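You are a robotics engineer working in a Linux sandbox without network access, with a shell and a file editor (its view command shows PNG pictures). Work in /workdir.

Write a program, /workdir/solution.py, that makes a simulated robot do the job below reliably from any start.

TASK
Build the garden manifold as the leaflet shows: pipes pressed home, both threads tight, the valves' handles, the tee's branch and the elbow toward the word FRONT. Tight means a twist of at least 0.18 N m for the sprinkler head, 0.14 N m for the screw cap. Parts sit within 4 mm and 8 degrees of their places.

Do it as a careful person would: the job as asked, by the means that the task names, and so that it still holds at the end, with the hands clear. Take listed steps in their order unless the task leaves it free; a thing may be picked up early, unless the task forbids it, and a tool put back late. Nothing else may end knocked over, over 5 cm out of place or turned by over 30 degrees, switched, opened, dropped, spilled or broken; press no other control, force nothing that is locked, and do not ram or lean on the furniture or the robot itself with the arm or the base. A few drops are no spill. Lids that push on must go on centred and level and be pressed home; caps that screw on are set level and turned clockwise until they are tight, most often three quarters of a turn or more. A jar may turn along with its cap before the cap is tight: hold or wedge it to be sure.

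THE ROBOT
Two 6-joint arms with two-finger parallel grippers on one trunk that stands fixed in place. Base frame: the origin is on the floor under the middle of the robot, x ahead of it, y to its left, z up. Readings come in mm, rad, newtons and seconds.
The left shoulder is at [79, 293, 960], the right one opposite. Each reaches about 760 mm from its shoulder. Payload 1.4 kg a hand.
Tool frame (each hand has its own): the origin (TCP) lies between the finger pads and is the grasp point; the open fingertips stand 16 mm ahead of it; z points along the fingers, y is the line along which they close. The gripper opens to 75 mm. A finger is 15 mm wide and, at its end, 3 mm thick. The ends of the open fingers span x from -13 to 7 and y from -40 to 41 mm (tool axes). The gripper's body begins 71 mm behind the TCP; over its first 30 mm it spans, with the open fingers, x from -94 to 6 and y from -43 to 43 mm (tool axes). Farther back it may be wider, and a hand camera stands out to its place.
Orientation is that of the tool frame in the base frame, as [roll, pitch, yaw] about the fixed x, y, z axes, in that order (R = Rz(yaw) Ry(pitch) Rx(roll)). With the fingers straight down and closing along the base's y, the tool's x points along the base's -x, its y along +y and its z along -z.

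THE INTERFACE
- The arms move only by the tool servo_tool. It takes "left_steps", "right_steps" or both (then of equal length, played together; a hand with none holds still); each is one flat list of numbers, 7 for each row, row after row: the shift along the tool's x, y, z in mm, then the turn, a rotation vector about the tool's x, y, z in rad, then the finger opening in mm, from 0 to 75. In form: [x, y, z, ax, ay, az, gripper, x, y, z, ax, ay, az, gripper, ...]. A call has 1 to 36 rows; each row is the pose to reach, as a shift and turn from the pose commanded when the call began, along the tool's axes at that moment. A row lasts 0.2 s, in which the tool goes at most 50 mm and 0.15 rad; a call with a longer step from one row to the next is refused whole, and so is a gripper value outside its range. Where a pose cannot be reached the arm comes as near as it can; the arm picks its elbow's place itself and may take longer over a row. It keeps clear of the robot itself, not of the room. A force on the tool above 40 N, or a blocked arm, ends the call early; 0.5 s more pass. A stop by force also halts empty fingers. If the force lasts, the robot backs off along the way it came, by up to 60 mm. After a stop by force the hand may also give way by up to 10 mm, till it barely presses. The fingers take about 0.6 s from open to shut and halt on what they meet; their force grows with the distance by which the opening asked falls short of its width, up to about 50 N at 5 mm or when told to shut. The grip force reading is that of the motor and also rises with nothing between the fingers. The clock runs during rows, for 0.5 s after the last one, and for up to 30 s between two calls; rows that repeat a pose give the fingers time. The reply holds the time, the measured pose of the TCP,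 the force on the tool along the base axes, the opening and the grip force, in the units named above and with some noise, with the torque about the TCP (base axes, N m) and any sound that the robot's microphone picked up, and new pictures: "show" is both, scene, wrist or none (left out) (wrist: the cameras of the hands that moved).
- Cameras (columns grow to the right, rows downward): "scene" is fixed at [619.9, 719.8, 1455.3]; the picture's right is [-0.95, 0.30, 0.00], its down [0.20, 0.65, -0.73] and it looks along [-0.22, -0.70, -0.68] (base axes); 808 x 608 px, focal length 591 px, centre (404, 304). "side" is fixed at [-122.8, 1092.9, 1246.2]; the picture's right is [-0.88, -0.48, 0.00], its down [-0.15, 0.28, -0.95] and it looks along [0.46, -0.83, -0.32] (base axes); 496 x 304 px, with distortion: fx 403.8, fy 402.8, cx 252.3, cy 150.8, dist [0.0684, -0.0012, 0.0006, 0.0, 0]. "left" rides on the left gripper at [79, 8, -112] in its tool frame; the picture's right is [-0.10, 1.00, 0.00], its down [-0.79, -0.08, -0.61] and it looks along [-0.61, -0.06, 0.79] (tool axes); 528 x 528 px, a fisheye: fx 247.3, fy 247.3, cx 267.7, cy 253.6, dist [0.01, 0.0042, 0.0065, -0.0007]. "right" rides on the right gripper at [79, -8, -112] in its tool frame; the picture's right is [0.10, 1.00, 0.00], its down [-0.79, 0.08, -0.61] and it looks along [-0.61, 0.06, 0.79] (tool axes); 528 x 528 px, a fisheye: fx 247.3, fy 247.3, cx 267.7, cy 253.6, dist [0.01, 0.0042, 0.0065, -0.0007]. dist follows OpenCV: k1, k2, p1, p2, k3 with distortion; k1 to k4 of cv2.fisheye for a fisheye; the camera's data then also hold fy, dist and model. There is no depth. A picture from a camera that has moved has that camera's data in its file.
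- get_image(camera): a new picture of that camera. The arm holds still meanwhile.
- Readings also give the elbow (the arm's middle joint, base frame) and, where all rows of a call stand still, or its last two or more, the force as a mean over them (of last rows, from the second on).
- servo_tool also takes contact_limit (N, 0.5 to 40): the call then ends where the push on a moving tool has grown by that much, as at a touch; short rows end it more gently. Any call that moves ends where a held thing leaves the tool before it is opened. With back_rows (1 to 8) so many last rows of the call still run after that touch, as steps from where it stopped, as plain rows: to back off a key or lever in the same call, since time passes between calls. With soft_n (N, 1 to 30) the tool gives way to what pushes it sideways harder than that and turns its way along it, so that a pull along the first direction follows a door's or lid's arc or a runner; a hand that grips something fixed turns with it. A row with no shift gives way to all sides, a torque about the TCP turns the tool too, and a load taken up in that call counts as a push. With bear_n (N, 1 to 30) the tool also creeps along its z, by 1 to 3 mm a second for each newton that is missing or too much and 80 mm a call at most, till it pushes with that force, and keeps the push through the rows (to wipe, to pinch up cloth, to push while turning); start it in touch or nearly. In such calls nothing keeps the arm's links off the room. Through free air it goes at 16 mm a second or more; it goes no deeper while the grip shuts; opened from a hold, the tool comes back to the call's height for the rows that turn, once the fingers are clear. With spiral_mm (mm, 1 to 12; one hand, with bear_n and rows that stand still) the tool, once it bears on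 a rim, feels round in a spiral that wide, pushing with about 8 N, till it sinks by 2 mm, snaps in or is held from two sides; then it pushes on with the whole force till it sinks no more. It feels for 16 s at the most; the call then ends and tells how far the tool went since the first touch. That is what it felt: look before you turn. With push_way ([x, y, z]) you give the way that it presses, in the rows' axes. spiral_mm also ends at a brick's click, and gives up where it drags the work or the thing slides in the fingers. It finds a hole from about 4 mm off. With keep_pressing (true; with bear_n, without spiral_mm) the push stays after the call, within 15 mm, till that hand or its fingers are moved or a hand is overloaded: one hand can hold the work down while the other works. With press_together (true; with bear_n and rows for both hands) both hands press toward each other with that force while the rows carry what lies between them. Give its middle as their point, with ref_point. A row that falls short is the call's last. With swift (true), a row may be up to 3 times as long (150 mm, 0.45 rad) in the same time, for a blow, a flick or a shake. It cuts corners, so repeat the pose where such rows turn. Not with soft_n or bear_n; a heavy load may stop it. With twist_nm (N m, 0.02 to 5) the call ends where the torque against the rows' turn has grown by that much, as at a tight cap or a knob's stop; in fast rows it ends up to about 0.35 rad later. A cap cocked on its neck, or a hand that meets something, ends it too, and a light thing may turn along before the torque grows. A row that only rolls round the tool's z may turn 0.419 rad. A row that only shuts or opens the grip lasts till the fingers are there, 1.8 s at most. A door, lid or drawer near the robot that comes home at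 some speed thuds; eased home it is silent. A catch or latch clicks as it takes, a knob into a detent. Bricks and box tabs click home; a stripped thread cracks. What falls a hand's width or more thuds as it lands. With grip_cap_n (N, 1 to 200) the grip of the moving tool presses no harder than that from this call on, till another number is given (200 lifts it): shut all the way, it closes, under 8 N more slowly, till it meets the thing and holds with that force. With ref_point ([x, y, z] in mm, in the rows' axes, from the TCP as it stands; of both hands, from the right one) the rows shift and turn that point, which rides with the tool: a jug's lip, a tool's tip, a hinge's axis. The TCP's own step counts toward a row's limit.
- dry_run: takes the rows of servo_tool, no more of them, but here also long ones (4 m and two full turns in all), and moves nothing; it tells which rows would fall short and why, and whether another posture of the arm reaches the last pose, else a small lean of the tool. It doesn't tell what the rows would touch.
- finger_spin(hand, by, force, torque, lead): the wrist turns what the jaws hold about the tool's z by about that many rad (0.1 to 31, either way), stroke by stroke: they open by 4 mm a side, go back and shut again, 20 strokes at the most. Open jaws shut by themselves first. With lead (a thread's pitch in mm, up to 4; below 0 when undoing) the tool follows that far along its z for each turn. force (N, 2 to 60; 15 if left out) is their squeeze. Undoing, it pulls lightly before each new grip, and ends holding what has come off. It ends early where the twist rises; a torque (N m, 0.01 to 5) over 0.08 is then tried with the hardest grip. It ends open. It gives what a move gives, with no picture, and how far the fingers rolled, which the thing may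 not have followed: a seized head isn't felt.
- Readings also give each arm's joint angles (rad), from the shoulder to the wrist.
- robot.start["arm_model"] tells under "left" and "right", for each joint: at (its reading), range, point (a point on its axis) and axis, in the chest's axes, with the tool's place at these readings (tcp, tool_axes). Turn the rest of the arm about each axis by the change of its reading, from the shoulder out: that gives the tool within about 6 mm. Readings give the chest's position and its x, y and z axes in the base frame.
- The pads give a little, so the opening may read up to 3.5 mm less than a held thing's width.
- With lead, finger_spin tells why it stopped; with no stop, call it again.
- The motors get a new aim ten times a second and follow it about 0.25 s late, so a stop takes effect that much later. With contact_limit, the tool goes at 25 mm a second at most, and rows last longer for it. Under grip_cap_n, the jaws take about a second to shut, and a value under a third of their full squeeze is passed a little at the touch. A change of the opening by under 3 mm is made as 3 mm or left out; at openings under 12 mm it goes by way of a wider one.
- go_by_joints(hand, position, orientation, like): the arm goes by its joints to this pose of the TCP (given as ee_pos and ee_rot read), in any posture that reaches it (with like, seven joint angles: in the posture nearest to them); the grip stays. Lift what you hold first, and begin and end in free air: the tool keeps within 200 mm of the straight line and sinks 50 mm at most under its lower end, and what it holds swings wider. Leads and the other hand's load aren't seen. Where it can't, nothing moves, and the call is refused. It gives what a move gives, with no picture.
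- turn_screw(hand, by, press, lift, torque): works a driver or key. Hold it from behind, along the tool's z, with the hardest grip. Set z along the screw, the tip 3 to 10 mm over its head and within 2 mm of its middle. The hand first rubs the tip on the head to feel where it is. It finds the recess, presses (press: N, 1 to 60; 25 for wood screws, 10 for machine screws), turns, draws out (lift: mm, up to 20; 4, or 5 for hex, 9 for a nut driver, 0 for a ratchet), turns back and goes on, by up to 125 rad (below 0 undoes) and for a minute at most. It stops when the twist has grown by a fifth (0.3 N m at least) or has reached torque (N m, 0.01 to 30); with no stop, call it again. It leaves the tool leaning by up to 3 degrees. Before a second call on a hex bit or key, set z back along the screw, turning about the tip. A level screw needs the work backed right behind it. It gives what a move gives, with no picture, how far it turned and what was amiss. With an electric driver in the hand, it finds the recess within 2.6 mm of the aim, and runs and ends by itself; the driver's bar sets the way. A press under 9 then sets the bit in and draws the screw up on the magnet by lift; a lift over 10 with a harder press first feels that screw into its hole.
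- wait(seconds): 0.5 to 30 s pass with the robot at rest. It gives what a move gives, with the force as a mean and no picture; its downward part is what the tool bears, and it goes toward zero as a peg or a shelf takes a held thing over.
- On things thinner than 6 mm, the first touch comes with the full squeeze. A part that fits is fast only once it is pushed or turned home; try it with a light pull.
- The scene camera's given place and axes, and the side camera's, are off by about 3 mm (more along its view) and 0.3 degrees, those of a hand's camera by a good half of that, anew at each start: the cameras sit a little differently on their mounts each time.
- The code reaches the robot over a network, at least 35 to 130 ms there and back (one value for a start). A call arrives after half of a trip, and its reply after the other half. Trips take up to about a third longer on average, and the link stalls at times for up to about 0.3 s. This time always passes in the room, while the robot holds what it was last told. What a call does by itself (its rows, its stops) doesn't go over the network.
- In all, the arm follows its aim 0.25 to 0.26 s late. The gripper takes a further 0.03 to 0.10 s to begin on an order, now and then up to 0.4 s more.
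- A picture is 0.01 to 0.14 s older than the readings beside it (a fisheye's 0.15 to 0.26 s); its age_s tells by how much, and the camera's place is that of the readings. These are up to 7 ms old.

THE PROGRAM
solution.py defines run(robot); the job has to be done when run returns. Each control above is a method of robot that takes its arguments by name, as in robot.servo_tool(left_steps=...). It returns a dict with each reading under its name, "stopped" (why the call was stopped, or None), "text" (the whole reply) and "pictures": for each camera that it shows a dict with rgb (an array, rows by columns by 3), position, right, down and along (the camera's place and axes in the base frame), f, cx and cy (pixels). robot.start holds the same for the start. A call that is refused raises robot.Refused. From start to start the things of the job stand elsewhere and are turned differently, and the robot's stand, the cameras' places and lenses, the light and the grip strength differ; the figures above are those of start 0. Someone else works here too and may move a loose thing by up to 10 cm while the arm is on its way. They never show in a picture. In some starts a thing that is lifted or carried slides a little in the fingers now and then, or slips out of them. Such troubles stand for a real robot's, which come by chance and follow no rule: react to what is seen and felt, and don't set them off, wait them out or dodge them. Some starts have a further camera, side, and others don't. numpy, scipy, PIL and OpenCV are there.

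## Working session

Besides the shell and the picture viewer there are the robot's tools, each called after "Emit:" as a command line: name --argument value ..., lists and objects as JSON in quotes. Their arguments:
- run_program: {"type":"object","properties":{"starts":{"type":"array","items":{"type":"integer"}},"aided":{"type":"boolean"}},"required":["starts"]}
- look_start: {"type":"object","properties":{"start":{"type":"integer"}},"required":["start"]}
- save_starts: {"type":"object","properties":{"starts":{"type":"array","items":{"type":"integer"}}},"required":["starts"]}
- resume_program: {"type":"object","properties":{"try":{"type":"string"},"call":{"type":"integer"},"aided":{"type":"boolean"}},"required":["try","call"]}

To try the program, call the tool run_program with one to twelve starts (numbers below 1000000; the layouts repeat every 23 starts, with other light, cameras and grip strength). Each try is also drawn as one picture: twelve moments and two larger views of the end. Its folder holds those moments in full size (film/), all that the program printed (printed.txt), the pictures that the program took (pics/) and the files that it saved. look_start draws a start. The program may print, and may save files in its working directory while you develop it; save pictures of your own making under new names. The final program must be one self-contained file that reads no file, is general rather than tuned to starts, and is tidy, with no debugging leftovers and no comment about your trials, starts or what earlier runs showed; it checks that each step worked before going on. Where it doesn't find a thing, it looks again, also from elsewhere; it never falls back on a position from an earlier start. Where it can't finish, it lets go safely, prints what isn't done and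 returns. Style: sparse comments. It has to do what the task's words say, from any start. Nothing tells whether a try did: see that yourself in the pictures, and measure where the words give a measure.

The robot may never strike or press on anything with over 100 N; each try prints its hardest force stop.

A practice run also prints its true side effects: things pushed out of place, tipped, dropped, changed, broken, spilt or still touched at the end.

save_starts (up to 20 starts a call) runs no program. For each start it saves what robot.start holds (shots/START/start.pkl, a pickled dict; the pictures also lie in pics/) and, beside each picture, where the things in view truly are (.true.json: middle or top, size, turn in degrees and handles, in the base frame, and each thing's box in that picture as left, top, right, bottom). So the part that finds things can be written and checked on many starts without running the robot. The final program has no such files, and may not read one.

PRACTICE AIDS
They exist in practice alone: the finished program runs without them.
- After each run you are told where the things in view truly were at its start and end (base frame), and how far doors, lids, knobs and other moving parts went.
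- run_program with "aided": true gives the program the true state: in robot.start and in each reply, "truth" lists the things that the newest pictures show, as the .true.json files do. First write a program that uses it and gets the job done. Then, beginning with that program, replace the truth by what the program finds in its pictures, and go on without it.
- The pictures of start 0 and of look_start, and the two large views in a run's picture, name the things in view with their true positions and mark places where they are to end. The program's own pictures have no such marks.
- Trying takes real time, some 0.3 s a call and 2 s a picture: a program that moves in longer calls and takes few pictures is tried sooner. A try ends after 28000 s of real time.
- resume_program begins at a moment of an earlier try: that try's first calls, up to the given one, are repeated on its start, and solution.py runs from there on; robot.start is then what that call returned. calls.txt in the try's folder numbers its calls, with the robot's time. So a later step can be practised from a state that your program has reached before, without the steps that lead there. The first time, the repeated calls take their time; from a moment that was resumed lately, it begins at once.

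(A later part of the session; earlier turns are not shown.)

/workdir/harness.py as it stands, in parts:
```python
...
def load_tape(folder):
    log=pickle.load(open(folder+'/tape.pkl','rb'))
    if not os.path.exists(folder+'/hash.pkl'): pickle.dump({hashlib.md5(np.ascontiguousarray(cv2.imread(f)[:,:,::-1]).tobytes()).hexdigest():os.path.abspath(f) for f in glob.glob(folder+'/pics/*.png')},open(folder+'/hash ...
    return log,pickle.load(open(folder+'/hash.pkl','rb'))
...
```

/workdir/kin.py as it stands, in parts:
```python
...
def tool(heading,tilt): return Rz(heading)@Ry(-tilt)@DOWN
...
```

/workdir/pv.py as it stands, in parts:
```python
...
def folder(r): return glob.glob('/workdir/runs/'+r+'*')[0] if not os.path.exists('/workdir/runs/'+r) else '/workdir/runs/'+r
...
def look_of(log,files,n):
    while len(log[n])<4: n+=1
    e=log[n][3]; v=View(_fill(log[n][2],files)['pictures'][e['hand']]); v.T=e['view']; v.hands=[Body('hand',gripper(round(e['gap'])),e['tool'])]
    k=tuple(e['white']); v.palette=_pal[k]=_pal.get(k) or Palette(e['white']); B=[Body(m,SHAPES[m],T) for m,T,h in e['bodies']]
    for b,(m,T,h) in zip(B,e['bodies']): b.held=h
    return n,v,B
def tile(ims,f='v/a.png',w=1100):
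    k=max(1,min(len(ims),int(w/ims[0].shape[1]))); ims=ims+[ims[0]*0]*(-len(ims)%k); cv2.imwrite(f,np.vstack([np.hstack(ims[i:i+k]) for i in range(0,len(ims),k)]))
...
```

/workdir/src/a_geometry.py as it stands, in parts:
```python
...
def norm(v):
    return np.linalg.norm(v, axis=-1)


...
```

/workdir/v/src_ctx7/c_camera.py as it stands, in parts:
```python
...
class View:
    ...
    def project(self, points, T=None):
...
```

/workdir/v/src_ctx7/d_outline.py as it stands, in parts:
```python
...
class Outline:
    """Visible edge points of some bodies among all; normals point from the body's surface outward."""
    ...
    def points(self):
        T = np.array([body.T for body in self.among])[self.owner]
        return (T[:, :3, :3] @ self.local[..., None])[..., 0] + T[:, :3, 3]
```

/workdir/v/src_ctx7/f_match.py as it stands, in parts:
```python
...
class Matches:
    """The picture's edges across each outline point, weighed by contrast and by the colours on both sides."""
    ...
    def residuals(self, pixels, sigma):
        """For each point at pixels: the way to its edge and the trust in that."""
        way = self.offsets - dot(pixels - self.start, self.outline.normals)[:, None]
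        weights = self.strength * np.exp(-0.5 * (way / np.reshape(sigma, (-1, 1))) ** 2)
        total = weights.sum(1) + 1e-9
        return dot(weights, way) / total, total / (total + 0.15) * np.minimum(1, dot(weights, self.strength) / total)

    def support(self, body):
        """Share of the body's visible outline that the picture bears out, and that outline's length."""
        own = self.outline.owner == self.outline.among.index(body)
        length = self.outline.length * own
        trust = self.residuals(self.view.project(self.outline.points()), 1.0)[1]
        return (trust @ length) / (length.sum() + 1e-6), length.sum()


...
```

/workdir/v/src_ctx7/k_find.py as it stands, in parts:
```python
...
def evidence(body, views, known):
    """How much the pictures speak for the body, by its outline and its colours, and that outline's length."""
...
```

```bash
cd /workdir; for s in 60 54 51 46; do echo "=== $s"; cat runs/027_start$s/printed.txt; grep -E "TROUBLE|== |TEST|END|Traceback|Error|Stopped|Not done|>tighten|>set_down|>seek|hold " runs/027_start$s/out.txt | grep -v "^    [0-9]" | sed 's/^ *//; s/>install//' | cut -c1-150 | tr '\n' ';' | cut -c1-4000; echo; done
```

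```text
=== 60
 #19 t=117 == screw cap;>tighten #36 t=152 worth 16.7 steps 20 screw cap R at(518 -211 802) axis(0.0 0.0 1.0) tilt7 reach466 grip(-1 0 19) cost0.4 play16; #137 t=394 == long pipe; #161 t=440 == short pipe; #185 t=486 == short pipe;!!TROUBLE press_home 220 the short pipe sticks on its way in;!!TROUBLE press_home 246 the short pipe sticks on its way in;!!TROUBLE press_home 290 the short pipe sticks on its way in;!!TROUBLE press_home 331 the short pipe sticks on its way in;!!TROUBLE enter 442 the short pipe does not go into its place; #461 t=1133 == long pipe; #483 t=1181 == adaptor;TEST PULSE ; #522 t=1256 == blue valve;!!TROUBLE grab 532 the fingers missed the blue valve; #554 t=1316 == red valve; #587 t=1382 == tee;TEST PULSE ; #608 t=1423 == washer;>seek #618 t=1442 ;!!TROUBLE enter 635 the washer has slipped from the fingers;>seek #636 t=1494 ;!!TROUBLE seek 673 the washer was not found;>seek #673 t=1679 ;!!TROUBLE install 680 no way to bring the washer to its place;Stopped: no way to bring the washer to its place.;Not done: washer, sprinkler head, stub pipe, stub pipe, stub pipe, hose tail, elbow, stop end.;END calls 681 clock 1738.5 cpu 263;

=== 54
 #27 t=172 == screw cap;>tighten #49 t=218 worth 16.2 steps 20 screw cap R at(491 -54 802) axis(0.0 -0.0 1.0) tilt15 reach495 grip(-2 0 19) cost0.6 play16; #180 t=481 == long pipe; #208 t=537 == short pipe; #245 t=609 == short pipe; #285 t=690 == long pipe; #307 t=734 == adaptor;TEST PULSE ; #336 t=790 == blue valve;>set_down #346 t=811 blue valve R at(344 -77 720) axis(0.0 0.0 1.0) tilt0 reach362 grip(-1 0 76) cost0.1 play16; #372 t=865 == red valve; #393 t=907 == tee;TEST PULSE ; #414 t=949 == washer; #448 t=1021 == sprinkler head;>reach_for #484 t=1091 hold left tilt74;>tighten #492 t=1114 worth 1.0 steps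 4 sprinkler head R at(526 284 897) axis(0.0 -0.0 1.0) tilt82 reach738 grip(-9 0 15) cost2.5 play16; #653 t=1385 == stub pipe;!!TROUBLE enter 664 the header is not where it was;!!TROUBLE inspect 669 no clear way for the left arm;Stopped: no clear way for the left arm.;>set_down #669 t=1447 stub pipe L at(381 140 720) axis(0.0 0.0 1.0) tilt22 reach359 grip(1 0 50) cost0.1 play16;Not done: stub pipe, stub pipe, stub pipe, hose tail, elbow, stop end.;END calls 677 clock 1468.7 cpu 214;

=== 51
 #25 t=159 == screw cap;>tighten #47 t=206 worth 17.7 steps 20 screw cap L at(352 106 803) axis(0.0 -0.0 1.0) tilt0 reach350 grip(-0 0 19) cost0.3 play16; #131 t=418 == long pipe;!!TROUBLE leave 175 the long pipe is not seen in its place; #207 t=609 == short pipe; #269 t=738 == short pipe; #292 t=792 == long pipe;>seek #292 t=792 ;!!TROUBLE press_home 318 the long pipe sticks on its way in; #370 t=995 == adaptor;TEST PULSE ; #406 t=1064 == blue valve; #425 t=1103 == red valve; #449 t=1154 == tee;TEST PULSE ; #469 t=1204 == washer; #488 t=1246 == sprinkler head;>reach_for #504 t=1276 hold right tilt75;>tighten #509 t=1314 worth 2.8 steps 7 sprinkler head L at(432 -222 898) axis(0.0 -0.0 1.0) tilt59 reach635 grip(-8 0 14) cost1.5 play16; #698 t=1684 == stub pipe; #724 t=1749 == stub pipe; #748 t=1796 == stub pipe; #774 t=1848 == hose tail; #807 t=1912 == elbow; #836 t=1976 == stop end; #896 t=2117 == red valve;!!TROUBLE reach_for 898 the red valve is not where it was;!!TROUBLE reach_for 907 the red valve is not where it was;!!TROUBLE reach_for 916 the red valve is not where it was;!!TROUBLE reach_for 925 the red valve is not where it was;!!TROUBLE reach_for 934 the red valve is not where it was;!!TROUBLE reach_for 943 the red valve is not where it was;!!TROUBLE reach_for 952 the red valve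 is not where it was;!!TROUBLE reach_for 961 the red valve is not where it was;Stopped: the red valve is not where it was.;Not done: red valve, tee.;END calls 968 clock 2516.4 cpu 364;

=== 46
 #29 t=207 == screw cap;>tighten #53 t=257 worth 14.0 steps 19 screw cap R at(561 -123 802) axis(0.0 -0.0 1.0) tilt37 reach529 grip(-5 0 17) cost0.9 play16;!!TROUBLE tighten 114 the screw cap jams before it is down;>tighten #121 t=389 worth 14.1 steps 19 screw cap R at(560 -123 801) axis(0.0 -0.0 1.0) tilt37 reach529 grip(-5 0 17) cost0.9 play16;!!TROUBLE tighten 182 the screw cap jams before it is down;>tighten #189 t=516 worth 14.1 steps 19 screw cap R at(561 -123 801) axis(0.0 -0.0 1.0) tilt37 reach529 grip(-5 0 17) cost0.9 play16;!!TROUBLE tighten 250 the screw cap jams before it is down;>tighten #257 t=643 worth 14.0 steps 19 screw cap R at(562 -124 801) axis(0.0 -0.0 1.0) tilt37 reach530 grip(-5 0 17) cost1.0 play16; #319 t=743 == long pipe; #342 t=790 == short pipe; #364 t=840 == short pipe;!!TROUBLE enter 482 the short pipe does not go into its place; #558 t=1233 == long pipe; #598 t=1313 == adaptor;TEST PULSE ; #635 t=1387 == blue valve;!!TROUBLE reach_for 637 the blue valve is not where it was;>seek #637 t=1397 ;!!TROUBLE leave 661 the blue valve is not seen in its place; #687 t=1524 == red valve; #731 t=1609 == tee;TEST PULSE ;TEST PULSE ; #780 t=1700 == washer;>seek #791 t=1726 ;>seek #809 t=1778 ;>seek #827 t=1835 ;!!TROUBLE reach_for 836 the washer is not where it was;>seek #836 t=1874 ;!!TROUBLE enter 955 the washer does not go into its place;!!TROUBLE enter 1068 the washer does not go into its place; #1073 t=2390 == long pipe;!!TROUBLE enter 1075 the header is not where it was;!!TROUBLE enter 1081 the header is not where it was;!!TROUBLE enter 1085 the header is not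 where it was;!!TROUBLE enter 1089 the header is not where it was;!!TROUBLE enter 1092 the left arm was stopped on its way;!!TROUBLE enter 1096 the header is not where it was;!!TROUBLE enter 1100 the header is not where it was;!!TROUBLE enter 1104 the header is not where it was;Stopped: the header is not where it was.;Not done: long pipe, adaptor, washer, sprinkler head, stub pipe, stub pipe, stub pipe, hose tail, elbow, stop end.;END calls 1107 clock 2564.2 cpu 367;
```

```bash
cd /workdir && cat > lg.sh <<'EOF'
#!/bin/bash
# lg.sh run from to [filter]: the log between two calls
awk -v a=$2 -v b=$3 '{ if (match($0,/^    [0-9]+[lr] /)) n=$1+0; if (n>=a && n<=b) print }' runs/$1/out.txt | grep -v "^      sure" | sed 's/^ *//' | grep -E "${4:-.}" | grep -vE "${5:-zzzz}" | cut -c1-175
EOF
chmod +x lg.sh; ./lg.sh 027_start60 185 246
```

```text
185l let_go<leave g36.9 F(2 -1 0) Tz0.01 miss(-0.2 0.0 -22.7) lean0.3 s51 T(0.1 2.2 -0.2) t0 y-114.0 |69 T(0.6 2.5 0.4) t0 y-91.0
>install #185 t=486 == short pipe
>grab #185 t=486 short pipe L at(479 317 728) axis(0.0 0.0 1.0) tilt29 reach419 grip(0 0 44) cost0.2 play16
>reach_for #185 t=486 
186l travel<reach_for g36.9 F(0 -0 1) Tz0.01 s48 T(-2.1 0.8 0.8) t0 y-84.0
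187l reach_for<grab g36.9 F(-2 -0 1) Tz0.00 s36 T(-1.7 0.9 0.6) t0 y-84.0
188l close_in<reach_for g36.9 F(-0 0 1) Tz0.02 s31 T(-1.4 0.9 0.4) t0 y-84.0
189l close_in<reach_for g36.9 F(2 0 0) Tz-0.05 s36 T(-1.5 0.9 0.6) t0 y-84.0
190l close_in<reach_for g36.9 F(2 1 -0) Tz0.04 s33 T(-1.4 0.9 0.5) t0 y-84.0
191l pinch<grasp g21.1 F(2 0 0) Tz-0.01
192l pinch<grasp g21.1 F(1 0 -1) Tz-0.01
193l take<advance g21.1 F(0 -1 -1) Tz0.02
194l watch<take g21.1 F(-0 0 -1) Tz0.01 hand(1.3 -0.2 2.8) s30 T(-1.5 1.8 0.4) t0 y-84.0
>regain #194 t=504 
>enter #194 t=504 
195l travel<enter g21.1 F(-0 0 1) Tz0.01 miss(-1.7 0.5 24.6) lean0.3
196l watch<review g21.1 F(-0 1 1) Tz0.03 miss(-2.4 2.0 24.8) lean1.0 hand(-3.3 -0.5 8.5) s71 T(-6.3 6.9 1.5) t7 y-101.0 |68 T(0.1 2.5 0.7) t0 y-91.0
197l enter<advance g21.1 F(-0 -1 1) Tz0.01 miss(-1.5 0.6 8.5) lean0.9 hand(-3.2 -0.5 8.0) s72 T(-6.1 6.2 1.8) t8 y-101.0 |64 T(0.1 2.6 0.8) t0 y-91.0
198l enter<advance g21.1 F(-1 -0 1) Tz-0.01 miss(-0.4 -0.6 4.4) lean0.3
199l enter<advance g21.1 F(-0 1 -0) Tz-0.02 miss(-1.9 0.7 2.5) lean0.6
200l enter<advance g21.1 F(0 0 -0) Tz0.04 miss(-1.6 1.0 3.0) lean0.6
201l touch<enter g21.1 F(-2 1 3) Tz-0.04 miss(-0.6 1.3 0.1) lean0.4
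202l enter<advance g21.1 F(-1 0 0) Tz0.04 miss(1.2 -0.6 2.6) lean0.6
203l enter<advance g21.1 F(0 -1 0) Tz0.01 miss(2.6 -0.9 6.1) lean0.3
204l enter<advance g21.1 F(0 -1 0) Tz-0.01 miss(0.3 0.9 3.2) lean0.4
205l touch<enter g20.8 F(0 1 0) Tz0.04 miss(1.1 -0.8 -1.7) lean0.4
206l enter<advance g21.1 F(-0 0 1) Tz0.00 miss(1.5 -0.8 4.4) lean0.3
207l enter<advance g21.1 F(0 0 -1) Tz-0.05 miss(-0.3 -0.1 5.0) lean0.4
208l touch<enter g21.1 F(0 -1 2) Tz-0.02 miss(1.2 -1.4 -1.8) lean0.6
209l enter<advance g21.1 F(-0 -1 -1) Tz0.02 miss(-2.0 0.6 15.7) lean0.5
210l watch<review g21.1 F(0 -0 -1) Tz0.03 miss(-2.5 1.5 15.5) lean0.6 hand(-2.9 -0.5 7.3) s69 T(-6.1 6.3 0.9) t8 y-101.0 |68 T(-0.0 2.6 0.9) t0 y-91.0
211l enter<advance g21.1 F(0 -0 1) Tz-0.01 miss(2.4 -2.0 13.1) lean0.7 hand(-2.8 -0.5 6.8) s70 T(-5.2 5.8 1.3) t9 y-101.0 |67 T(0.2 2.2 0.9) t0 y-91.0
212l enter<advance g21.1 F(0 0 1) Tz-0.02 miss(-0.5 -0.3 3.7) lean0.6
213l enter<advance g21.1 F(0 0 0) Tz-0.01 miss(0.4 -1.1 5.1) lean0.5
214l enter<advance g20.8 F(0 0 1) Tz0.03 miss(0.3 -0.9 3.4) lean0.5
215l touch<enter g21.1 F(0 -1 1) Tz0.03 miss(1.0 -0.5 -3.4) lean0.5
>press_home #215 t=548 
216l touch<sink g21.1 F(-3 3 10) Tz-0.02 miss(0.4 -1.2 -7.2) lean0.3
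217l touch<sink g21.1 F(-5 3 13) Tz0.05 miss(0.0 -0.7 -8.5) lean0.3
218l touch<sink g21.1 F(-3 2 17) Tz-0.01 miss(-0.1 0.2 -10.1) lean0.3
219l review<sink g21.1 F(-3 3 15) Tz0.03 miss(-0.1 -0.2 -5.7) lean1.1 hand(-2.4 -0.5 6.0) s37 T(-3.9 5.1 1.4) t8 y-101.0 |60 T(1.1 2.0 1.1) t0 y-91.0
220l sink<press_home g21.1 F(0 0 -2) Tz0.01 miss(-2.3 1.9 14.3) lean1.4
!!TROUBLE press_home 220 the short pipe sticks on its way in
>recover #220 t=558 
221l recover<install g21.1 F(-1 0 -2) Tz0.00 miss(-3.8 3.1 35.5) lean1.9
>find_header #221 t=560 
222l travel<park g21.1 F(1 0 1) Tz0.00
223l travel<find_header g21.1 F(0 -0 -0) Tz-0.04 hand(-2.5 -0.3 5.6) s41 T(-6.0 3.6 -2.1) t18 y-80.0
224l travel<park g21.1 F(0 -1 -1) Tz0.02
225r travel<find_header g74.6 F(-2 -1 -2) Tz0.03 s0 T(-7.1 1.5 -0.3) t21 y-71.0
>inspect #225 t=584 
>enter #225 t=584 
226r travel<park g74.6 F(2 -0 1) Tz0.00
227l travel<enter g21.1 F(0 -1 0) Tz-0.02 miss(-1.7 -0.9 26.0) lean0.1
228l watch<review g21.1 F(0 -0 -0) Tz0.02 miss(-3.3 -0.4 25.4) lean0.7 hand(-2.4 -0.2 5.2) s48 T(-4.3 4.9 -0.3) t9 y-101.0 |68 T(-0.1 2.1 0.6) t0 y-91.0
229l enter<advance g21.1 F(-0 -1 0) Tz0.02 miss(-2.3 0.1 8.1) lean0.8 hand(-2.4 -0.2 5.2) s52 T(-4.3 4.2 -0.9) t9 y-101.0 |66 T(0.0 2.0 0.6) t0 y-91.0
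230l enter<advance g21.1 F(-0 -1 0) Tz0.05 miss(0.3 -1.0 3.9) lean0.2
231l enter<advance g21.1 F(1 -0 1) Tz0.00 miss(-1.5 0.8 3.7) lean0.4
232l enter<advance g21.1 F(0 -0 1) Tz0.02 miss(-0.1 -0.2 3.9) lean0.3
233l touch<enter g21.1 F(-1 2 3) Tz0.00 miss(-0.0 0.5 -2.0) lean0.2
234l enter<advance g21.1 F(-0 -0 0) Tz-0.01 miss(-0.3 1.1 2.7) lean0.5
235l enter<advance g21.1 F(-1 -1 1) Tz0.02 miss(-0.2 -0.6 3.8) lean0.3
236l enter<advance g21.1 F(1 0 0) Tz0.00 miss(0.3 -0.2 2.5) lean0.4
237l touch<enter g21.1 F(-0 -0 1) Tz0.00 miss(0.9 0.4 -1.2) lean0.3
238l enter<advance g21.1 F(1 -0 2) Tz0.01 miss(1.2 -0.6 5.0) lean0.2
239l enter<advance g21.1 F(-0 0 -0) Tz-0.02 miss(-1.0 1.1 2.2) lean0.4
240l enter<advance g21.1 F(1 0 0) Tz0.00 miss(-0.2 0.4 3.7) lean0.3
241l touch<enter g21.1 F(-0 0 2) Tz-0.03 miss(-0.1 1.5 -3.5) lean0.4
>press_home #241 t=622 
242l touch<sink g21.1 F(-5 3 8) Tz-0.10 miss(-0.3 1.7 -5.7) lean0.4
243l touch<sink g21.1 F(-5 2 15) Tz-0.01 miss(-0.8 1.8 -7.2) lean0.5
244l touch<sink g21.1 F(-5 4 16) Tz-0.01 miss(-1.4 2.2 -9.0) lean0.6
245l review<sink g21.1 F(-5 3 17) Tz0.06 miss(-0.3 0.2 -4.8) lean0.9 hand(-2.7 -0.3 5.7) s38 T(-4.6 3.7 1.5) t9 y-101.0 |61 T(0.9 1.1 1.1) t0 y-91.0
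246l sink<press_home g20.8 F(-1 0 -0) Tz0.03 miss(-2.2 1.9 15.2) lean1.1
!!TROUBLE press_home 246 the short pipe sticks on its way in
>recover #246 t=632 
```

```bash
cd /workdir && cat pv.py | head -40; python pv.py 027_start60 189,194,196,197 3 100 264 290
```

```text
# pv.py run call[,call..] [zoom half cx cy] : wrist pictures of these calls; O=0 leaves out the overlay
from dv2 import *
exec(open('/workdir/harness.py').read())
def folder(r): return glob.glob('/workdir/runs/'+r+'*')[0] if not os.path.exists('/workdir/runs/'+r) else '/workdir/runs/'+r
_pal={}
def look_of(log,files,n):
    while len(log[n])<4: n+=1
    e=log[n][3]; v=View(_fill(log[n][2],files)['pictures'][e['hand']]); v.T=e['view']; v.hands=[Body('hand',gripper(round(e['gap'])),e['tool'])]
    k=tuple(e['white']); v.palette=_pal[k]=_pal.get(k) or Palette(e['white']); B=[Body(m,SHAPES[m],T) for m,T,h in e['bodies']]
    for b,(m,T,h) in zip(B,e['bodies']): b.held=h
    return n,v,B
def tile(ims,f='v/a.png',w=1100):
    k=max(1,min(len(ims),int(w/ims[0].shape[1]))); ims=ims+[ims[0]*0]*(-len(ims)%k); cv2.imwrite(f,np.vstack([np.hstack(ims[i:i+k]) for i in range(0,len(ims),k)]))
def crop(v,B,z,half,cx,cy,text=''):
    im=draw(v,Outline(v,B,B+v.hands) if B else None,z); cx,cy=np.clip([cx,cy],half,528-half); im=im[int(z*(cy-half)):,int(z*(cx-half)):][:int(2*z*half),:int(2*z*half)].copy(); cv2.putText(im,text,(3,14),0,.5,(0,0,255)); return im
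if __name__=='__main__':
    log,files=load_tape(folder(sys.argv[1])); z,half,cx,cy=[float(x) for x in (sys.argv[3:]+['2','80','267','220'][len(sys.argv)-3:])]; ims=[]
    for n in map(int,sys.argv[2].split(',')):
        n,v,B=look_of(log,files,n); ims.append(crop(v,B*(os.environ.get('O')!='0'),z,half,cx,cy,str(n)))
    tile(ims)
```

View /workdir/v/a.png

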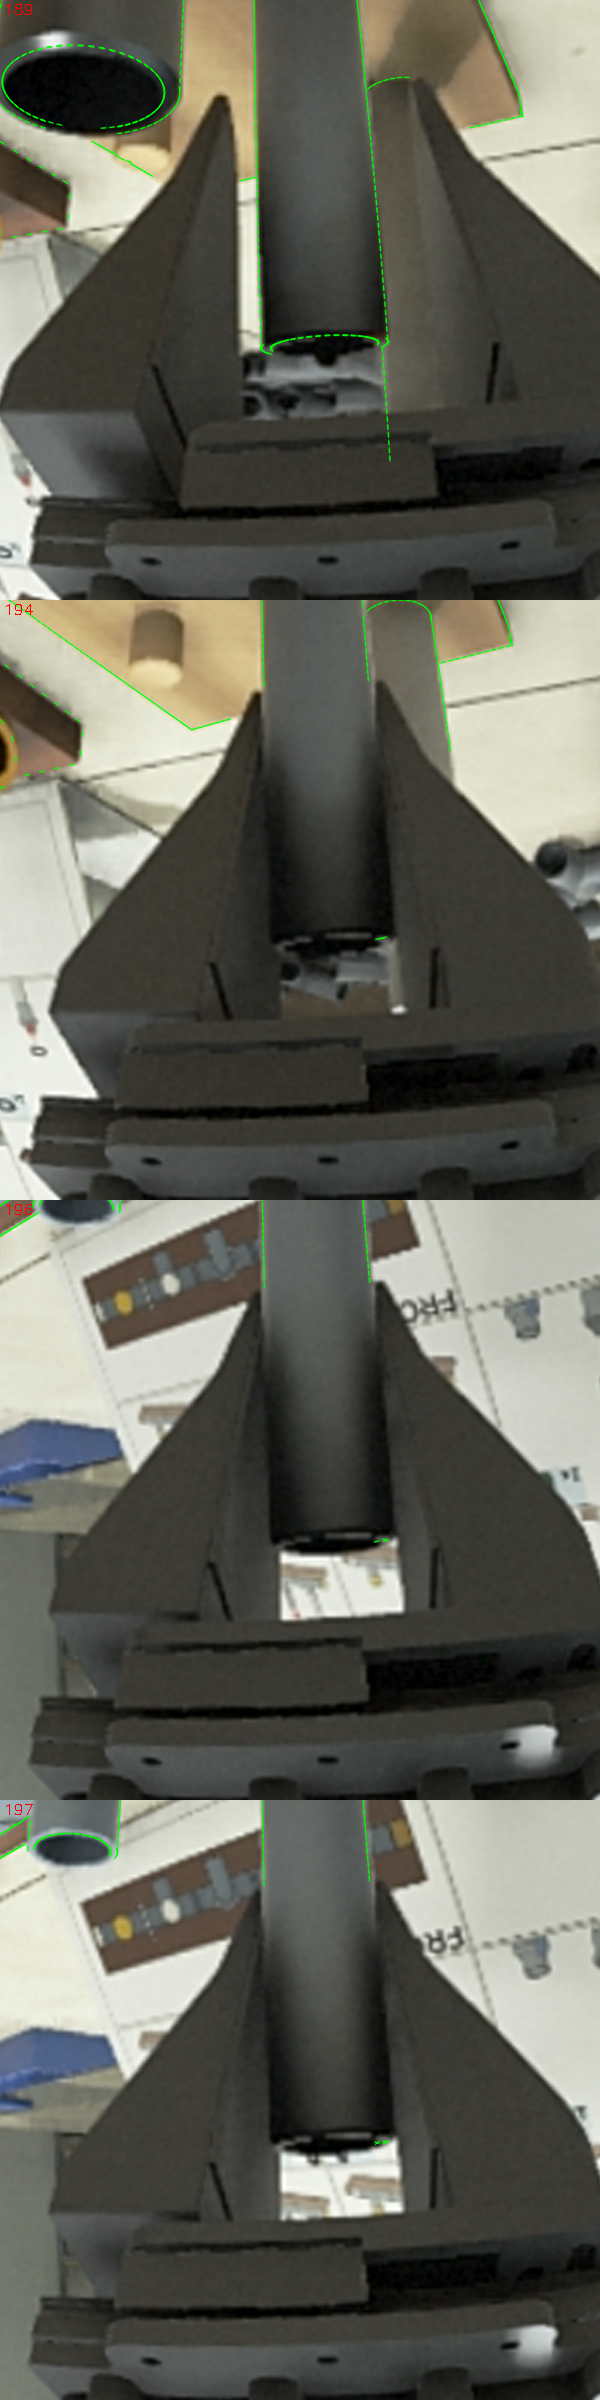

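```bash
cd /workdir && cat > t15.py <<'EOF'
# t15.py run call name [zoom half cx cy]: per-point trust of a body's outline
from pv import *
log,files=load_tape(folder(sys.argv[1])); z,half,cx,cy=[float(x) for x in (sys.argv[4:]+['3','80','267','220'][len(sys.argv)-4:])]; ims=[]
for n in map(int,sys.argv[2].split(',')):
    n,v,B=look_of(log,files,n); tool=v.hands[0].T
    b=min([b for b in B if b.name==sys.argv[3]],key=lambda b:norm(b.centre-tool[:3,3]))
    o=Outline(v,[b],B+v.hands); m=Matches(v,o,3); way,tr=m.residuals(v.project(o.points()),1.0); way2,tr2=m.residuals(v.project(o.points()),2.5)
    t,l=evidence(b,[v],[x for x in B if x is not b]); print(n,'support %.2f'%m.support(b)[0],'sure %.2f'%(t/(l+40)),'len %.0f'%l,'way %.2f'%np.average(way2,weights=tr2+1e-9),'white',v.palette.white.round())
    im=cv2.resize(np.uint8(v.rgb[:,:,::-1]),None,fx=z,fy=z,interpolation=cv2.INTER_CUBIC)
    for p,t in zip(o.pixels,tr): cv2.circle(im,tuple(np.int32((p+.5)*z)),1,(0,int(255*min(1,2*t)),int(255*min(1,2-2*t))),-1)
    im=im[int(z*(cy-half)):,int(z*(cx-half)):][:int(2*z*half),:int(2*z*half)].copy(); cv2.putText(im,str(n),(3,14),0,.5,(0,0,255)); ims.append(im)
tile(ims,w=1300)
EOF
python t15.py 027_start60 189,194,196 "short pipe" 2.4 90 270 225
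```

```text
189 support 0.35 sure 0.20 len 380 way -0.01 white [215. 217. 197.]
194 support 0.42 sure 0.33 len 121 way 0.30 white [215. 217. 197.]
196 support 0.73 sure 0.56 len 122 way 0.30 white [215. 217. 197.]
```

View /workdir/v/a.png

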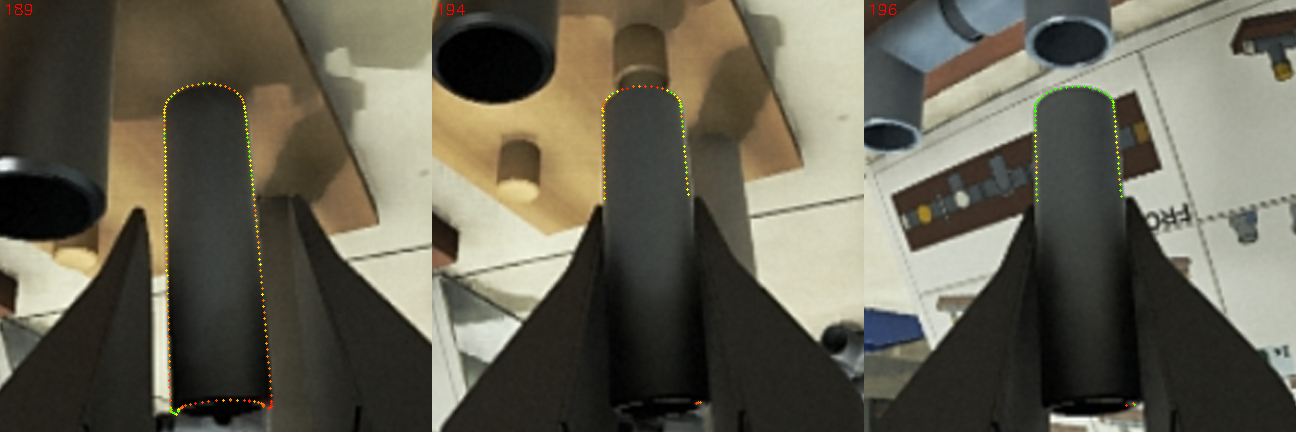

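```bash
cd /workdir && ./lg.sh 027_start60 522 536 . "^>(reach|enter)"; echo ...; ./lg.sh 027_start60 575 587; ./lg.sh 027_start60 608 637 . "^>(reach)" | cut -c1-160; ./lg.sh 027_start60 637 690 "find|search"
```

```text
522l let_go<leave g46.3 F(1 0 0) Tz-0.03 miss(-0.2 -0.1 -23.1) lean0.3 s71 T(-1.3 1.1 0.2) t0 y-105.0 |63 T(0.2 1.2 0.6) t0 y-91.0
>install #522 t=1256 == blue valve
>grab #522 t=1256 blue valve R at(559 -357 728) axis(0.0 0.0 1.0) tilt36 reach501 grip(1 -2 71) cost0.4 play16
523l travel<park g46.3 F(-0 -0 -2) Tz0.03
524r travel<reach_for g42.6 F(-2 -0 -0) Tz-0.03 s59 T(-0.2 1.4 0.7) t0 y-90.0
525r reach_for<grab g42.6 F(-2 1 0) Tz0.00 s55 T(-0.1 1.4 0.6) t0 y-90.0
526r close_in<reach_for g42.6 F(-1 -1 1) Tz0.00 s53 T(-0.1 1.4 0.6) t0 y-90.0
527r close_in<reach_for g42.6 F(1 -0 1) Tz0.01 s53 T(-0.2 1.4 0.6) t0 y-90.0
528r close_in<reach_for g42.6 F(2 -0 -0) Tz0.02 s51 T(-0.2 1.4 0.7) t0 y-90.0
529r pinch<grasp g35.1 F(2 -0 0) Tz0.01
530r pinch<grasp g35.1 F(2 -1 0) Tz0.00
531r let_go<pinch g43.2 F(0 -1 -0) Tz-0.01
532r let_go<pinch g43.2 F(2 0 0) Tz-0.02 s57 T(-0.2 1.5 0.7) t0 y-93.0
!!TROUBLE grab 532 the fingers missed the blue valve
>recover #532 t=1276 
>grab #532 t=1276 blue valve R at(559 -357 728) axis(0.0 -0.0 1.0) tilt37 reach502 grip(1 -2 71) cost0.4 play16
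533r travel<reach_for g43.2 F(-0 1 0) Tz0.00 s60 T(0.0 2.0 0.8) t0 y-93.0
534r reach_for<grab g43.2 F(-2 0 0) Tz0.02 s59 T(-0.1 2.0 0.8) t0 y-93.0
535r close_in<reach_for g43.2 F(-2 0 0) Tz0.02 s48 T(-0.2 1.9 0.9) t0 y-93.0
536r close_in<reach_for g43.2 F(-1 -0 1) Tz0.02 s51 T(-0.2 1.9 0.9) t0 y-93.0
...
575r enter<advance g26.0 F(0 0 0) Tz-0.01 miss(0.3 0.0 0.5) lean1.1 askew0.2
576r touch<enter g26.0 F(-1 0 2) Tz-0.01 miss(0.9 -0.1 -3.0) lean1.0 askew0.1
577r enter<advance g26.0 F(-0 -1 -2) Tz-0.01 miss(-0.9 -1.4 14.4) lean1.1 askew0.1
578r watch<review g26.0 F(-0 0 -2) Tz0.01 miss(-0.5 -1.8 14.0) lean1.0 askew0.1 hand(25.2 0.3 21.8) s65 T(-4.5 2.0 0.8) t0 y-91.0 |69 T(-0.3 1.9 0.6) t0 y-91.0
579r enter<advance g26.0 F(1 -0 -1) Tz0.01 miss(0.5 -0.8 7.8) lean0.7 askew0.1 hand(25.2 0.3 21.8) s64 T(-4.2 1.9 1.0) t0 y-91.0 |82 T(-0.2 1.7 0.7) t0 y-91.0
580r enter<advance g26.0 F(-1 0 1) Tz-0.01 miss(1.1 0.1 5.0) lean0.5 askew-0.0
581r enter<advance g26.0 F(1 0 1) Tz-0.04 miss(0.4 -0.4 4.8) lean0.7 askew0.0
582r enter<advance g26.0 F(0 0 -1) Tz-0.01 miss(0.6 -0.2 5.0) lean0.7 askew-0.0
583r touch<enter g26.0 F(0 0 0) Tz-0.01 miss(0.6 0.1 -3.3) lean0.8 askew0.0
>press_home #583 t=1375 
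584r touch<sink g26.0 F(0 -0 1) Tz0.06 miss(0.4 -0.3 -21.6) lean0.8 askew-0.1
585r review<sink g26.0 F(1 -0 -1) Tz0.02 miss(-0.1 0.0 -21.8) lean1.0 askew-0.1 hand(25.2 0.3 21.9) s63 T(-4.2 2.6 0.6) t0 y-91.0 |74 T(-0.4 2.2 0.7) t0 y-91.0
>leave #585 t=1378 
586r let_go<leave g42.1 F(-0 0 1) Tz0.00 miss(-0.3 -0.0 -22.3) lean0.8 askew-0.1
587r let_go<leave g42.1 F(1 -0 0) Tz0.02 miss(-0.4 -0.0 -23.7) lean0.7 askew0.1 s69 T(-2.6 2.5 0.6) t0 y-91.0 |76 T(-0.2 1.9 0.7) t0 y-91.0
>install #587 t=1382 == tee
>grab #587 t=1382 tee R at(560 -467 728) axis(0.0 -0.0 1.0) tilt22 reach527 grip(0 0 42) cost0.2 play16
>reach_for #587 t=1382 
608r let_go<leave g42.1 F(-0 -0 -1) Tz-0.01 miss(-0.3 0.1 -23.0) lean0.5 askew-0.4 s65 T(-1.9 1.5 0.2) t0 y-91.0 |55 T(0.1 1.0 0.6) t0 y-91.0
>install #608 t=1423 == washer
>grab #608 t=1423 washer R at(375 -357 738) axis(0.0 -0.0 1.0) tilt44 reach314 grip(-7 0 9) cost0.5 play16
609r travel<reach_for g47.1 F(-0 0 1) Tz0.00 s63 T(1.8 0.4 -2.1) t0 y-90.0
610r reach_for<grab g47.1 F(-1 1 2) Tz0.02 s61 T(1.9 0.4 -2.2) t0 y-90.0
611r close_in<reach_for g47.1 F(-0 1 0) Tz-0.04 s54 T(1.9 0.4 -2.2) t0 y-90.0
612r close_in<reach_for g47.1 F(-0 0 0) Tz-0.01 s57 T(1.8 0.4 -2.2) t0 y-90.0
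613r close_in<reach_for g47.1 F(0 0 -0) Tz-0.03 s55 T(1.9 0.3 -2.2) t0 y-90.0
614r pinch<grasp g29.1 F(0 1 0) Tz0.02
615r pinch<grasp g29.4 F(1 1 1) Tz0.03
616r take<advance g29.1 F(-1 -1 -2) Tz0.01
617r watch<take g29.1 F(0 0 -1) Tz-0.03 hand(0.8 0.0 11.2) s5 T(1.3 0.5 -30.5) t0 y-90.0
>regain #617 t=1441 
>recover #617 t=1441 
618r recover<install g45.0 F(1 -0 -0) Tz0.00
>seek #618 t=1442 
>search 618 ['washer'] [[240.0, -492.0], [510.0, -222.0]]
619r travel<look_at g74.9 F(-1 -0 -0) Tz-0.07
620r travel<look_at g74.9 F(-2 1 0) Tz0.03
621r travel<look_at g74.9 F(1 0 0) Tz0.00
622r travel<look_at g74.9 F(1 -0 -0) Tz-0.01
find washe(375 -357)22
623r travel<look_at g74.9 F(0 0 -0) Tz0.04
624r travel<look_at g74.9 F(0 0 -0) Tz-0.03
find washe(375 -358)25
searched 7s 624 missing [] washe(375 -358 740)
>grab #624 t=1465 washer R at(375 -358 738) axis(0.0 0.0 1.0) tilt44 reach314 grip(-7 0 9) cost0.5 play16
625r travel<reach_for g47.1 F(-0 -1 0) Tz0.03 s66 T(1.4 0.9 -2.0) t0 y-90.0
626r reach_for<grab g47.1 F(-0 -0 -0) Tz-0.04 s60 T(1.7 0.7 -2.1) t0 y-90.0
627r close_in<reach_for g47.1 F(-0 0 1) Tz-0.02 s55 T(1.7 0.8 -2.2) t0 y-90.0
628r close_in<reach_for g47.1 F(-0 0 1) Tz-0.01 s56 T(1.7 0.8 -2.2) t0 y-90.0
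629r close_in<reach_for g47.1 F(0 0 2) Tz0.05 s55 T(1.7 0.8 -2.2) t0 y-90.0
630r pinch<grasp g29.4 F(-0 1 1) Tz-0.04
631r pinch<grasp g29.4 F(-0 0 1) Tz-0.01
632r take<advance g29.1 F(0 0 -1) Tz0.03
633r watch<take g29.1 F(-2 -0 -1) Tz0.00 hand(1.2 0.1 10.9) s46 T(1.6 0.1 -5.8) t1 y-90.0
>enter #633 t=1485 
634r travel<enter g29.1 F(-4 -2 -0) Tz-0.04 miss(-1.4 -0.5 20.4) lean1.1
635r watch<review g29.1 F(-1 -1 -1) Tz-0.04 miss(-2.6 -0.3 21.5) lean1.5 hand(1.0 0.0 10.7) s16 T(-1.9 3.8 -3.7) t2 y-1.0 |69 T(-1.0 1.7 0.7) t0 y-91.0
>regain #635 t=1493 
!!TROUBLE enter 635 the washer has slipped from the fingers
>recover #635 t=1493 
636r recover<install g45.2 F(-1 -1 0) Tz-0.07
>seek #636 t=1494 
>search 636 ['washer'] [[390.0, -8.0], [660.0, 262.0]]
637r travel<park g45.2 F(1 -1 1) Tz-0.03
find washe(525 74)1
find washe(613 137)12
find washe(617 139)8
searched 16s 644 missing ['washer'] 
>search 644 ['washer'] [[295.0, -597.0], [623.0, -238.0]]
find washe(515 -257)-2
find washe(520 -258)3
searched 9s 652 missing ['washer'] 
>search 652 ['washer'] [[295.0, -238.0], [623.0, 121.0]]
find washe(521 -156)4
find washe(522 100)0
find washe(525 75)0
searched 18s 665 missing ['washer'] 
>search 665 ['washer'] [[295.0, 121.0], [623.0, 480.0]]
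find washe(596 432)1
find washe(596 431)4
searched 9s 673 missing ['washer'] 
>search 673 ['washer'] [[390.0, -8.0], [660.0, 262.0]]
find washe(529 91)2
find washe(614 140)12
find washe(615 140)10
searched 18s 680 missing [] washe(615 140 719)(0.2 -0.1 1.0)
```

```bash
cd /workdir && ./lg.sh 027_start54 414 449 . "^>(reach)" | cut -c1-150 | awk 'NR<=3 || /hand|leave|let_go|touch|TROUB|sure/'; sed -n '/447l\|447r/,+2p' runs/027_start54/out.txt | grep sure;  ./lg.sh 027_start51 469 488 . "^>(reach)" | cut -c1-150 | awk 'NR<=4 || /hand|leave|let_go|touch|TROUB/'; ./lg.sh 027_start46 780 860 . "^>(reach|search|seek|recover|regain)|look_at|pinch|^find" | cut -c1-150 | awk '/>grab|hand|TROUB|searched/ || (/close_in/ && !c++%4)'
```

```text
414r let_go<leave g42.0 F(2 1 -0) Tz-0.03 miss(-0.3 0.0 -23.2) lean0.5 askew-0.4 s68 T(-2.0 -0.5 0.4) t0 y-96.0 |70 T(0.4 -1.0 0.5) t0 y-96.0
>install #414 t=949 == washer
>grab #414 t=949 washer L at(374 -204 738) axis(0.0 0.0 1.0) tilt31 reach588 grip(-5 0 10) cost0.5 play16
424l watch<take g30.3 F(-0 0 -0) Tz-0.01 hand(-0.2 -0.1 10.3) s58 T(6.3 -5.6 -1.0) t11 y-95.0
426l watch<review g30.3 F(2 0 0) Tz0.05 miss(1.6 2.5 24.6) lean0.6 hand(-1.4 0.1 12.2) s79 T(0.8 -0.4 -0.0) t8 y-44.0 |56 T(1.5 -0.8 0.4) t0 y-96.0
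427l enter<advance g30.3 F(1 1 0) Tz-0.03 miss(1.0 1.7 8.6) lean0.5 hand(-2.0 0.0 13.1) s67 T(0.3 -0.6 1.0) t8 y-44.0 |57 T(1.3 -0.8 0.4) t0 y-96.0
431l touch<enter g30.0 F(0 1 2) Tz0.01 miss(0.9 -0.7 -2.3) lean0.4
435l touch<enter g30.0 F(-2 -0 1) Tz0.02 miss(2.3 -1.9 -2.5) lean0.2
438l touch<enter g30.0 F(-0 2 3) Tz-0.02 miss(1.9 0.0 -2.9) lean0.6
440l watch<review g30.0 F(-0 0 -1) Tz0.00 miss(-2.8 -0.6 10.9) lean2.3 hand(0.2 0.1 14.3) s34 T(1.1 -1.6 2.7) t16 y-47.0 |60 T(1.1 -1.0 0.4) t0 y-96.0
441l enter<advance g30.0 F(1 0 1) Tz0.01 miss(-1.1 -0.9 8.0) lean1.4 hand(0.2 0.2 14.3) s33 T(1.4 -1.2 3.6) t15 y-46.0 |58 T(1.0 -0.9 0.4) t0 y-96.0
445l touch<enter g30.0 F(1 -0 2) Tz0.04 miss(-0.3 0.5 -3.9) lean0.8
446l touch<drop_washer g30.0 F(1 -1 2) Tz-0.02 miss(0.1 1.1 -5.2) lean0.6
>leave #446 t=1018 
447l let_go<leave g46.2 F(0 0 0) Tz-0.02 miss(-0.2 0.0 -13.7) lean0.7
448l let_go<leave g46.2 F(1 0 0) Tz-0.01 miss(-0.2 0.1 -14.2) lean0.7 s32 T(1.2 -1.3 11.8) t22 y-49.0 |46 T(0.6 -1.0 0.4) t0 y-96.0
      sure washer 14
469r let_go<leave g41.9 F(0 -0 -1) Tz-0.03 miss(-0.2 -0.2 -23.1) lean1.7 askew0.8 s57 T(-3.1 0.0 -0.6) t1 y106.0 |73 T(-1.2 0.1 -0.8) t0 y104.0
>install #469 t=1204 == washer
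>grab #469 t=1204 washer R at(327 -356 737) axis(-0.0 0.0 1.0) tilt8 reach271 grip(-1 0 11) cost0.2 play16
470r travel<reach_for g46.7 F(0 -0 1) Tz0.05 s34 T(-0.5 -0.3 -0.2) t0 y-90.0
478r watch<take g29.9 F(-0 -1 -0) Tz0.02 hand(-0.9 -0.0 9.9) s66 T(-1.4 0.4 1.0) t0 y-90.0
480r watch<review g29.9 F(-2 -1 -0) Tz-0.01 miss(-3.3 1.1 21.9) lean0.9 hand(-1.2 -0.0 10.2) s56 T(-4.3 0.2 2.3) t2 y-61.0 |75 T(-0.4 0.2 -0.6) t0 y10
481r enter<advance g29.9 F(-1 1 1) Tz-0.02 miss(-1.7 0.4 8.1) lean0.3 hand(-1.3 -0.0 10.4) s41 T(-4.0 -0.1 3.1) t1 y-60.0 |74 T(-0.5 0.2 -0.5) t0 y104
485r touch<enter g29.9 F(0 -1 0) Tz0.04 miss(-0.4 0.1 -4.2) lean0.7
486r touch<drop_washer g29.2 F(1 0 -0) Tz0.01 miss(0.5 0.7 -6.2) lean0.5
>leave #486 t=1243 
487r let_go<leave g45.1 F(0 1 0) Tz-0.02 miss(-0.2 0.1 -13.7) lean0.9
488r let_go<leave g45.1 F(0 0 -1) Tz0.00 miss(-0.3 0.1 -13.9) lean0.8 s38 T(-2.4 -0.1 9.0) t20 y-61.0 |64 T(-0.5 0.1 -0.5) t0 y104.0
>grab #780 t=1700 washer L at(425 -256 737) axis(0.0 0.0 1.0) tilt44 reach658 grip(-7 0 9) cost0.7 play16
784l close_in<reach_for g47.3 F(-2 3 -0) Tz0.00 s33 T(-0.3 -1.5 -1.0) t0 y-90.0
790l watch<take g29.1 F(-0 0 -1) Tz-0.02 hand(2.6 0.2 10.3) s26 T(1.7 -4.9 -26.6) t31 y-99.0
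searched 7s 798 missing [] washe(428 -256 737)
>grab #798 t=1755 washer L at(428 -256 735) axis(-0.0 -0.1 1.0) tilt47 reach659 grip(-8 0 8) cost1.0 play16
808l watch<take g39.8 F(3 -3 -3) Tz-0.05 hand(5.6 -0.4 11.6) s16 T(2.1 -2.4 -1.7) t27 y-96.0
searched 8s 816 missing [] washe(424 -253 737)(0.0 -0.4 0.9)
>grab #816 t=1811 washer L at(424 -252 736) axis(0.0 -0.4 0.9) tilt42 reach655 grip(-10 0 11) cost0.9 play16
826l watch<take g29.6 F(1 -1 -1) Tz-0.02 hand(6.2 0.0 12.5) s22 T(2.7 3.1 -29.3) t31 y-101.0
searched 8s 834 missing [] washe(426 -247 738)
>grab #834 t=1866 washer L at(426 -246 737) axis(0.0 -0.1 1.0) tilt45 reach651 grip(-8 0 8) cost0.8 play16
!!TROUBLE reach_for 836 the washer is not where it was
searched 8s 843 missing [] washe(425 -250 737)
>grab #843 t=1908 washer L at(425 -250 736) axis(0.0 -0.1 1.0) tilt41 reach653 grip(-7 0 9) cost0.9 play16
853l watch<take g29.9 F(-0 1 -1) Tz0.00 hand(0.6 0.4 11.1) s55 T(1.6 -0.8 -2.9) t25 y-111.0
855l watch<review g29.9 F(1 -0 1) Tz-0.02 miss(-2.5 -0.2 21.0) lean3.1 hand(1.1 0.1 10.9) s56 T(2.8 -0.4 -0.4) t20 y-61.0 |62 T(2.3 0.5 0.7) t0 y-89.0
856l enter<advance g29.9 F(1 1 1) Tz0.01 miss(0.5 -0.2 10.2) lean0.7 hand(1.1 -0.0 10.8) s54 T(2.8 -0.5 -0.6) t18 y-60.0 |68 T(2.2 0.3 0.7) t0 y-89.0
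```

```bash
cd /workdir && ./lg.sh 027_start46 783 790 | cut -c1-120; python pv.py 027_start46 786,790,804,808,822,826 3 60 267 215
```

```text
783l reach_for<grab g47.3 F(-2 3 1) Tz0.02 s39 T(-0.3 -1.1 -1.0) t0 y-90.0
784l close_in<reach_for g47.3 F(-2 3 -0) Tz0.00 s33 T(-0.3 -1.5 -1.0) t0 y-90.0
785l close_in<reach_for g47.3 F(-2 2 -0) Tz-0.02 s32 T(-0.2 -1.8 -1.1) t0 y-90.0
786l close_in<reach_for g47.3 F(-1 3 0) Tz-0.01 s32 T(-0.2 -2.0 -1.1) t0 y-90.0
787l pinch<grasp g29.6 F(0 -1 2) Tz0.04
788l pinch<grasp g29.6 F(1 -1 2) Tz0.02
789l take<advance g29.1 F(-0 1 -0) Tz0.03
790l watch<take g29.1 F(-0 0 -1) Tz-0.02 hand(2.6 0.2 10.3) s26 T(1.7 -4.9 -26.6) t31 y-99.0
>regain #790 t=1724 
>recover #790 t=1724 
```

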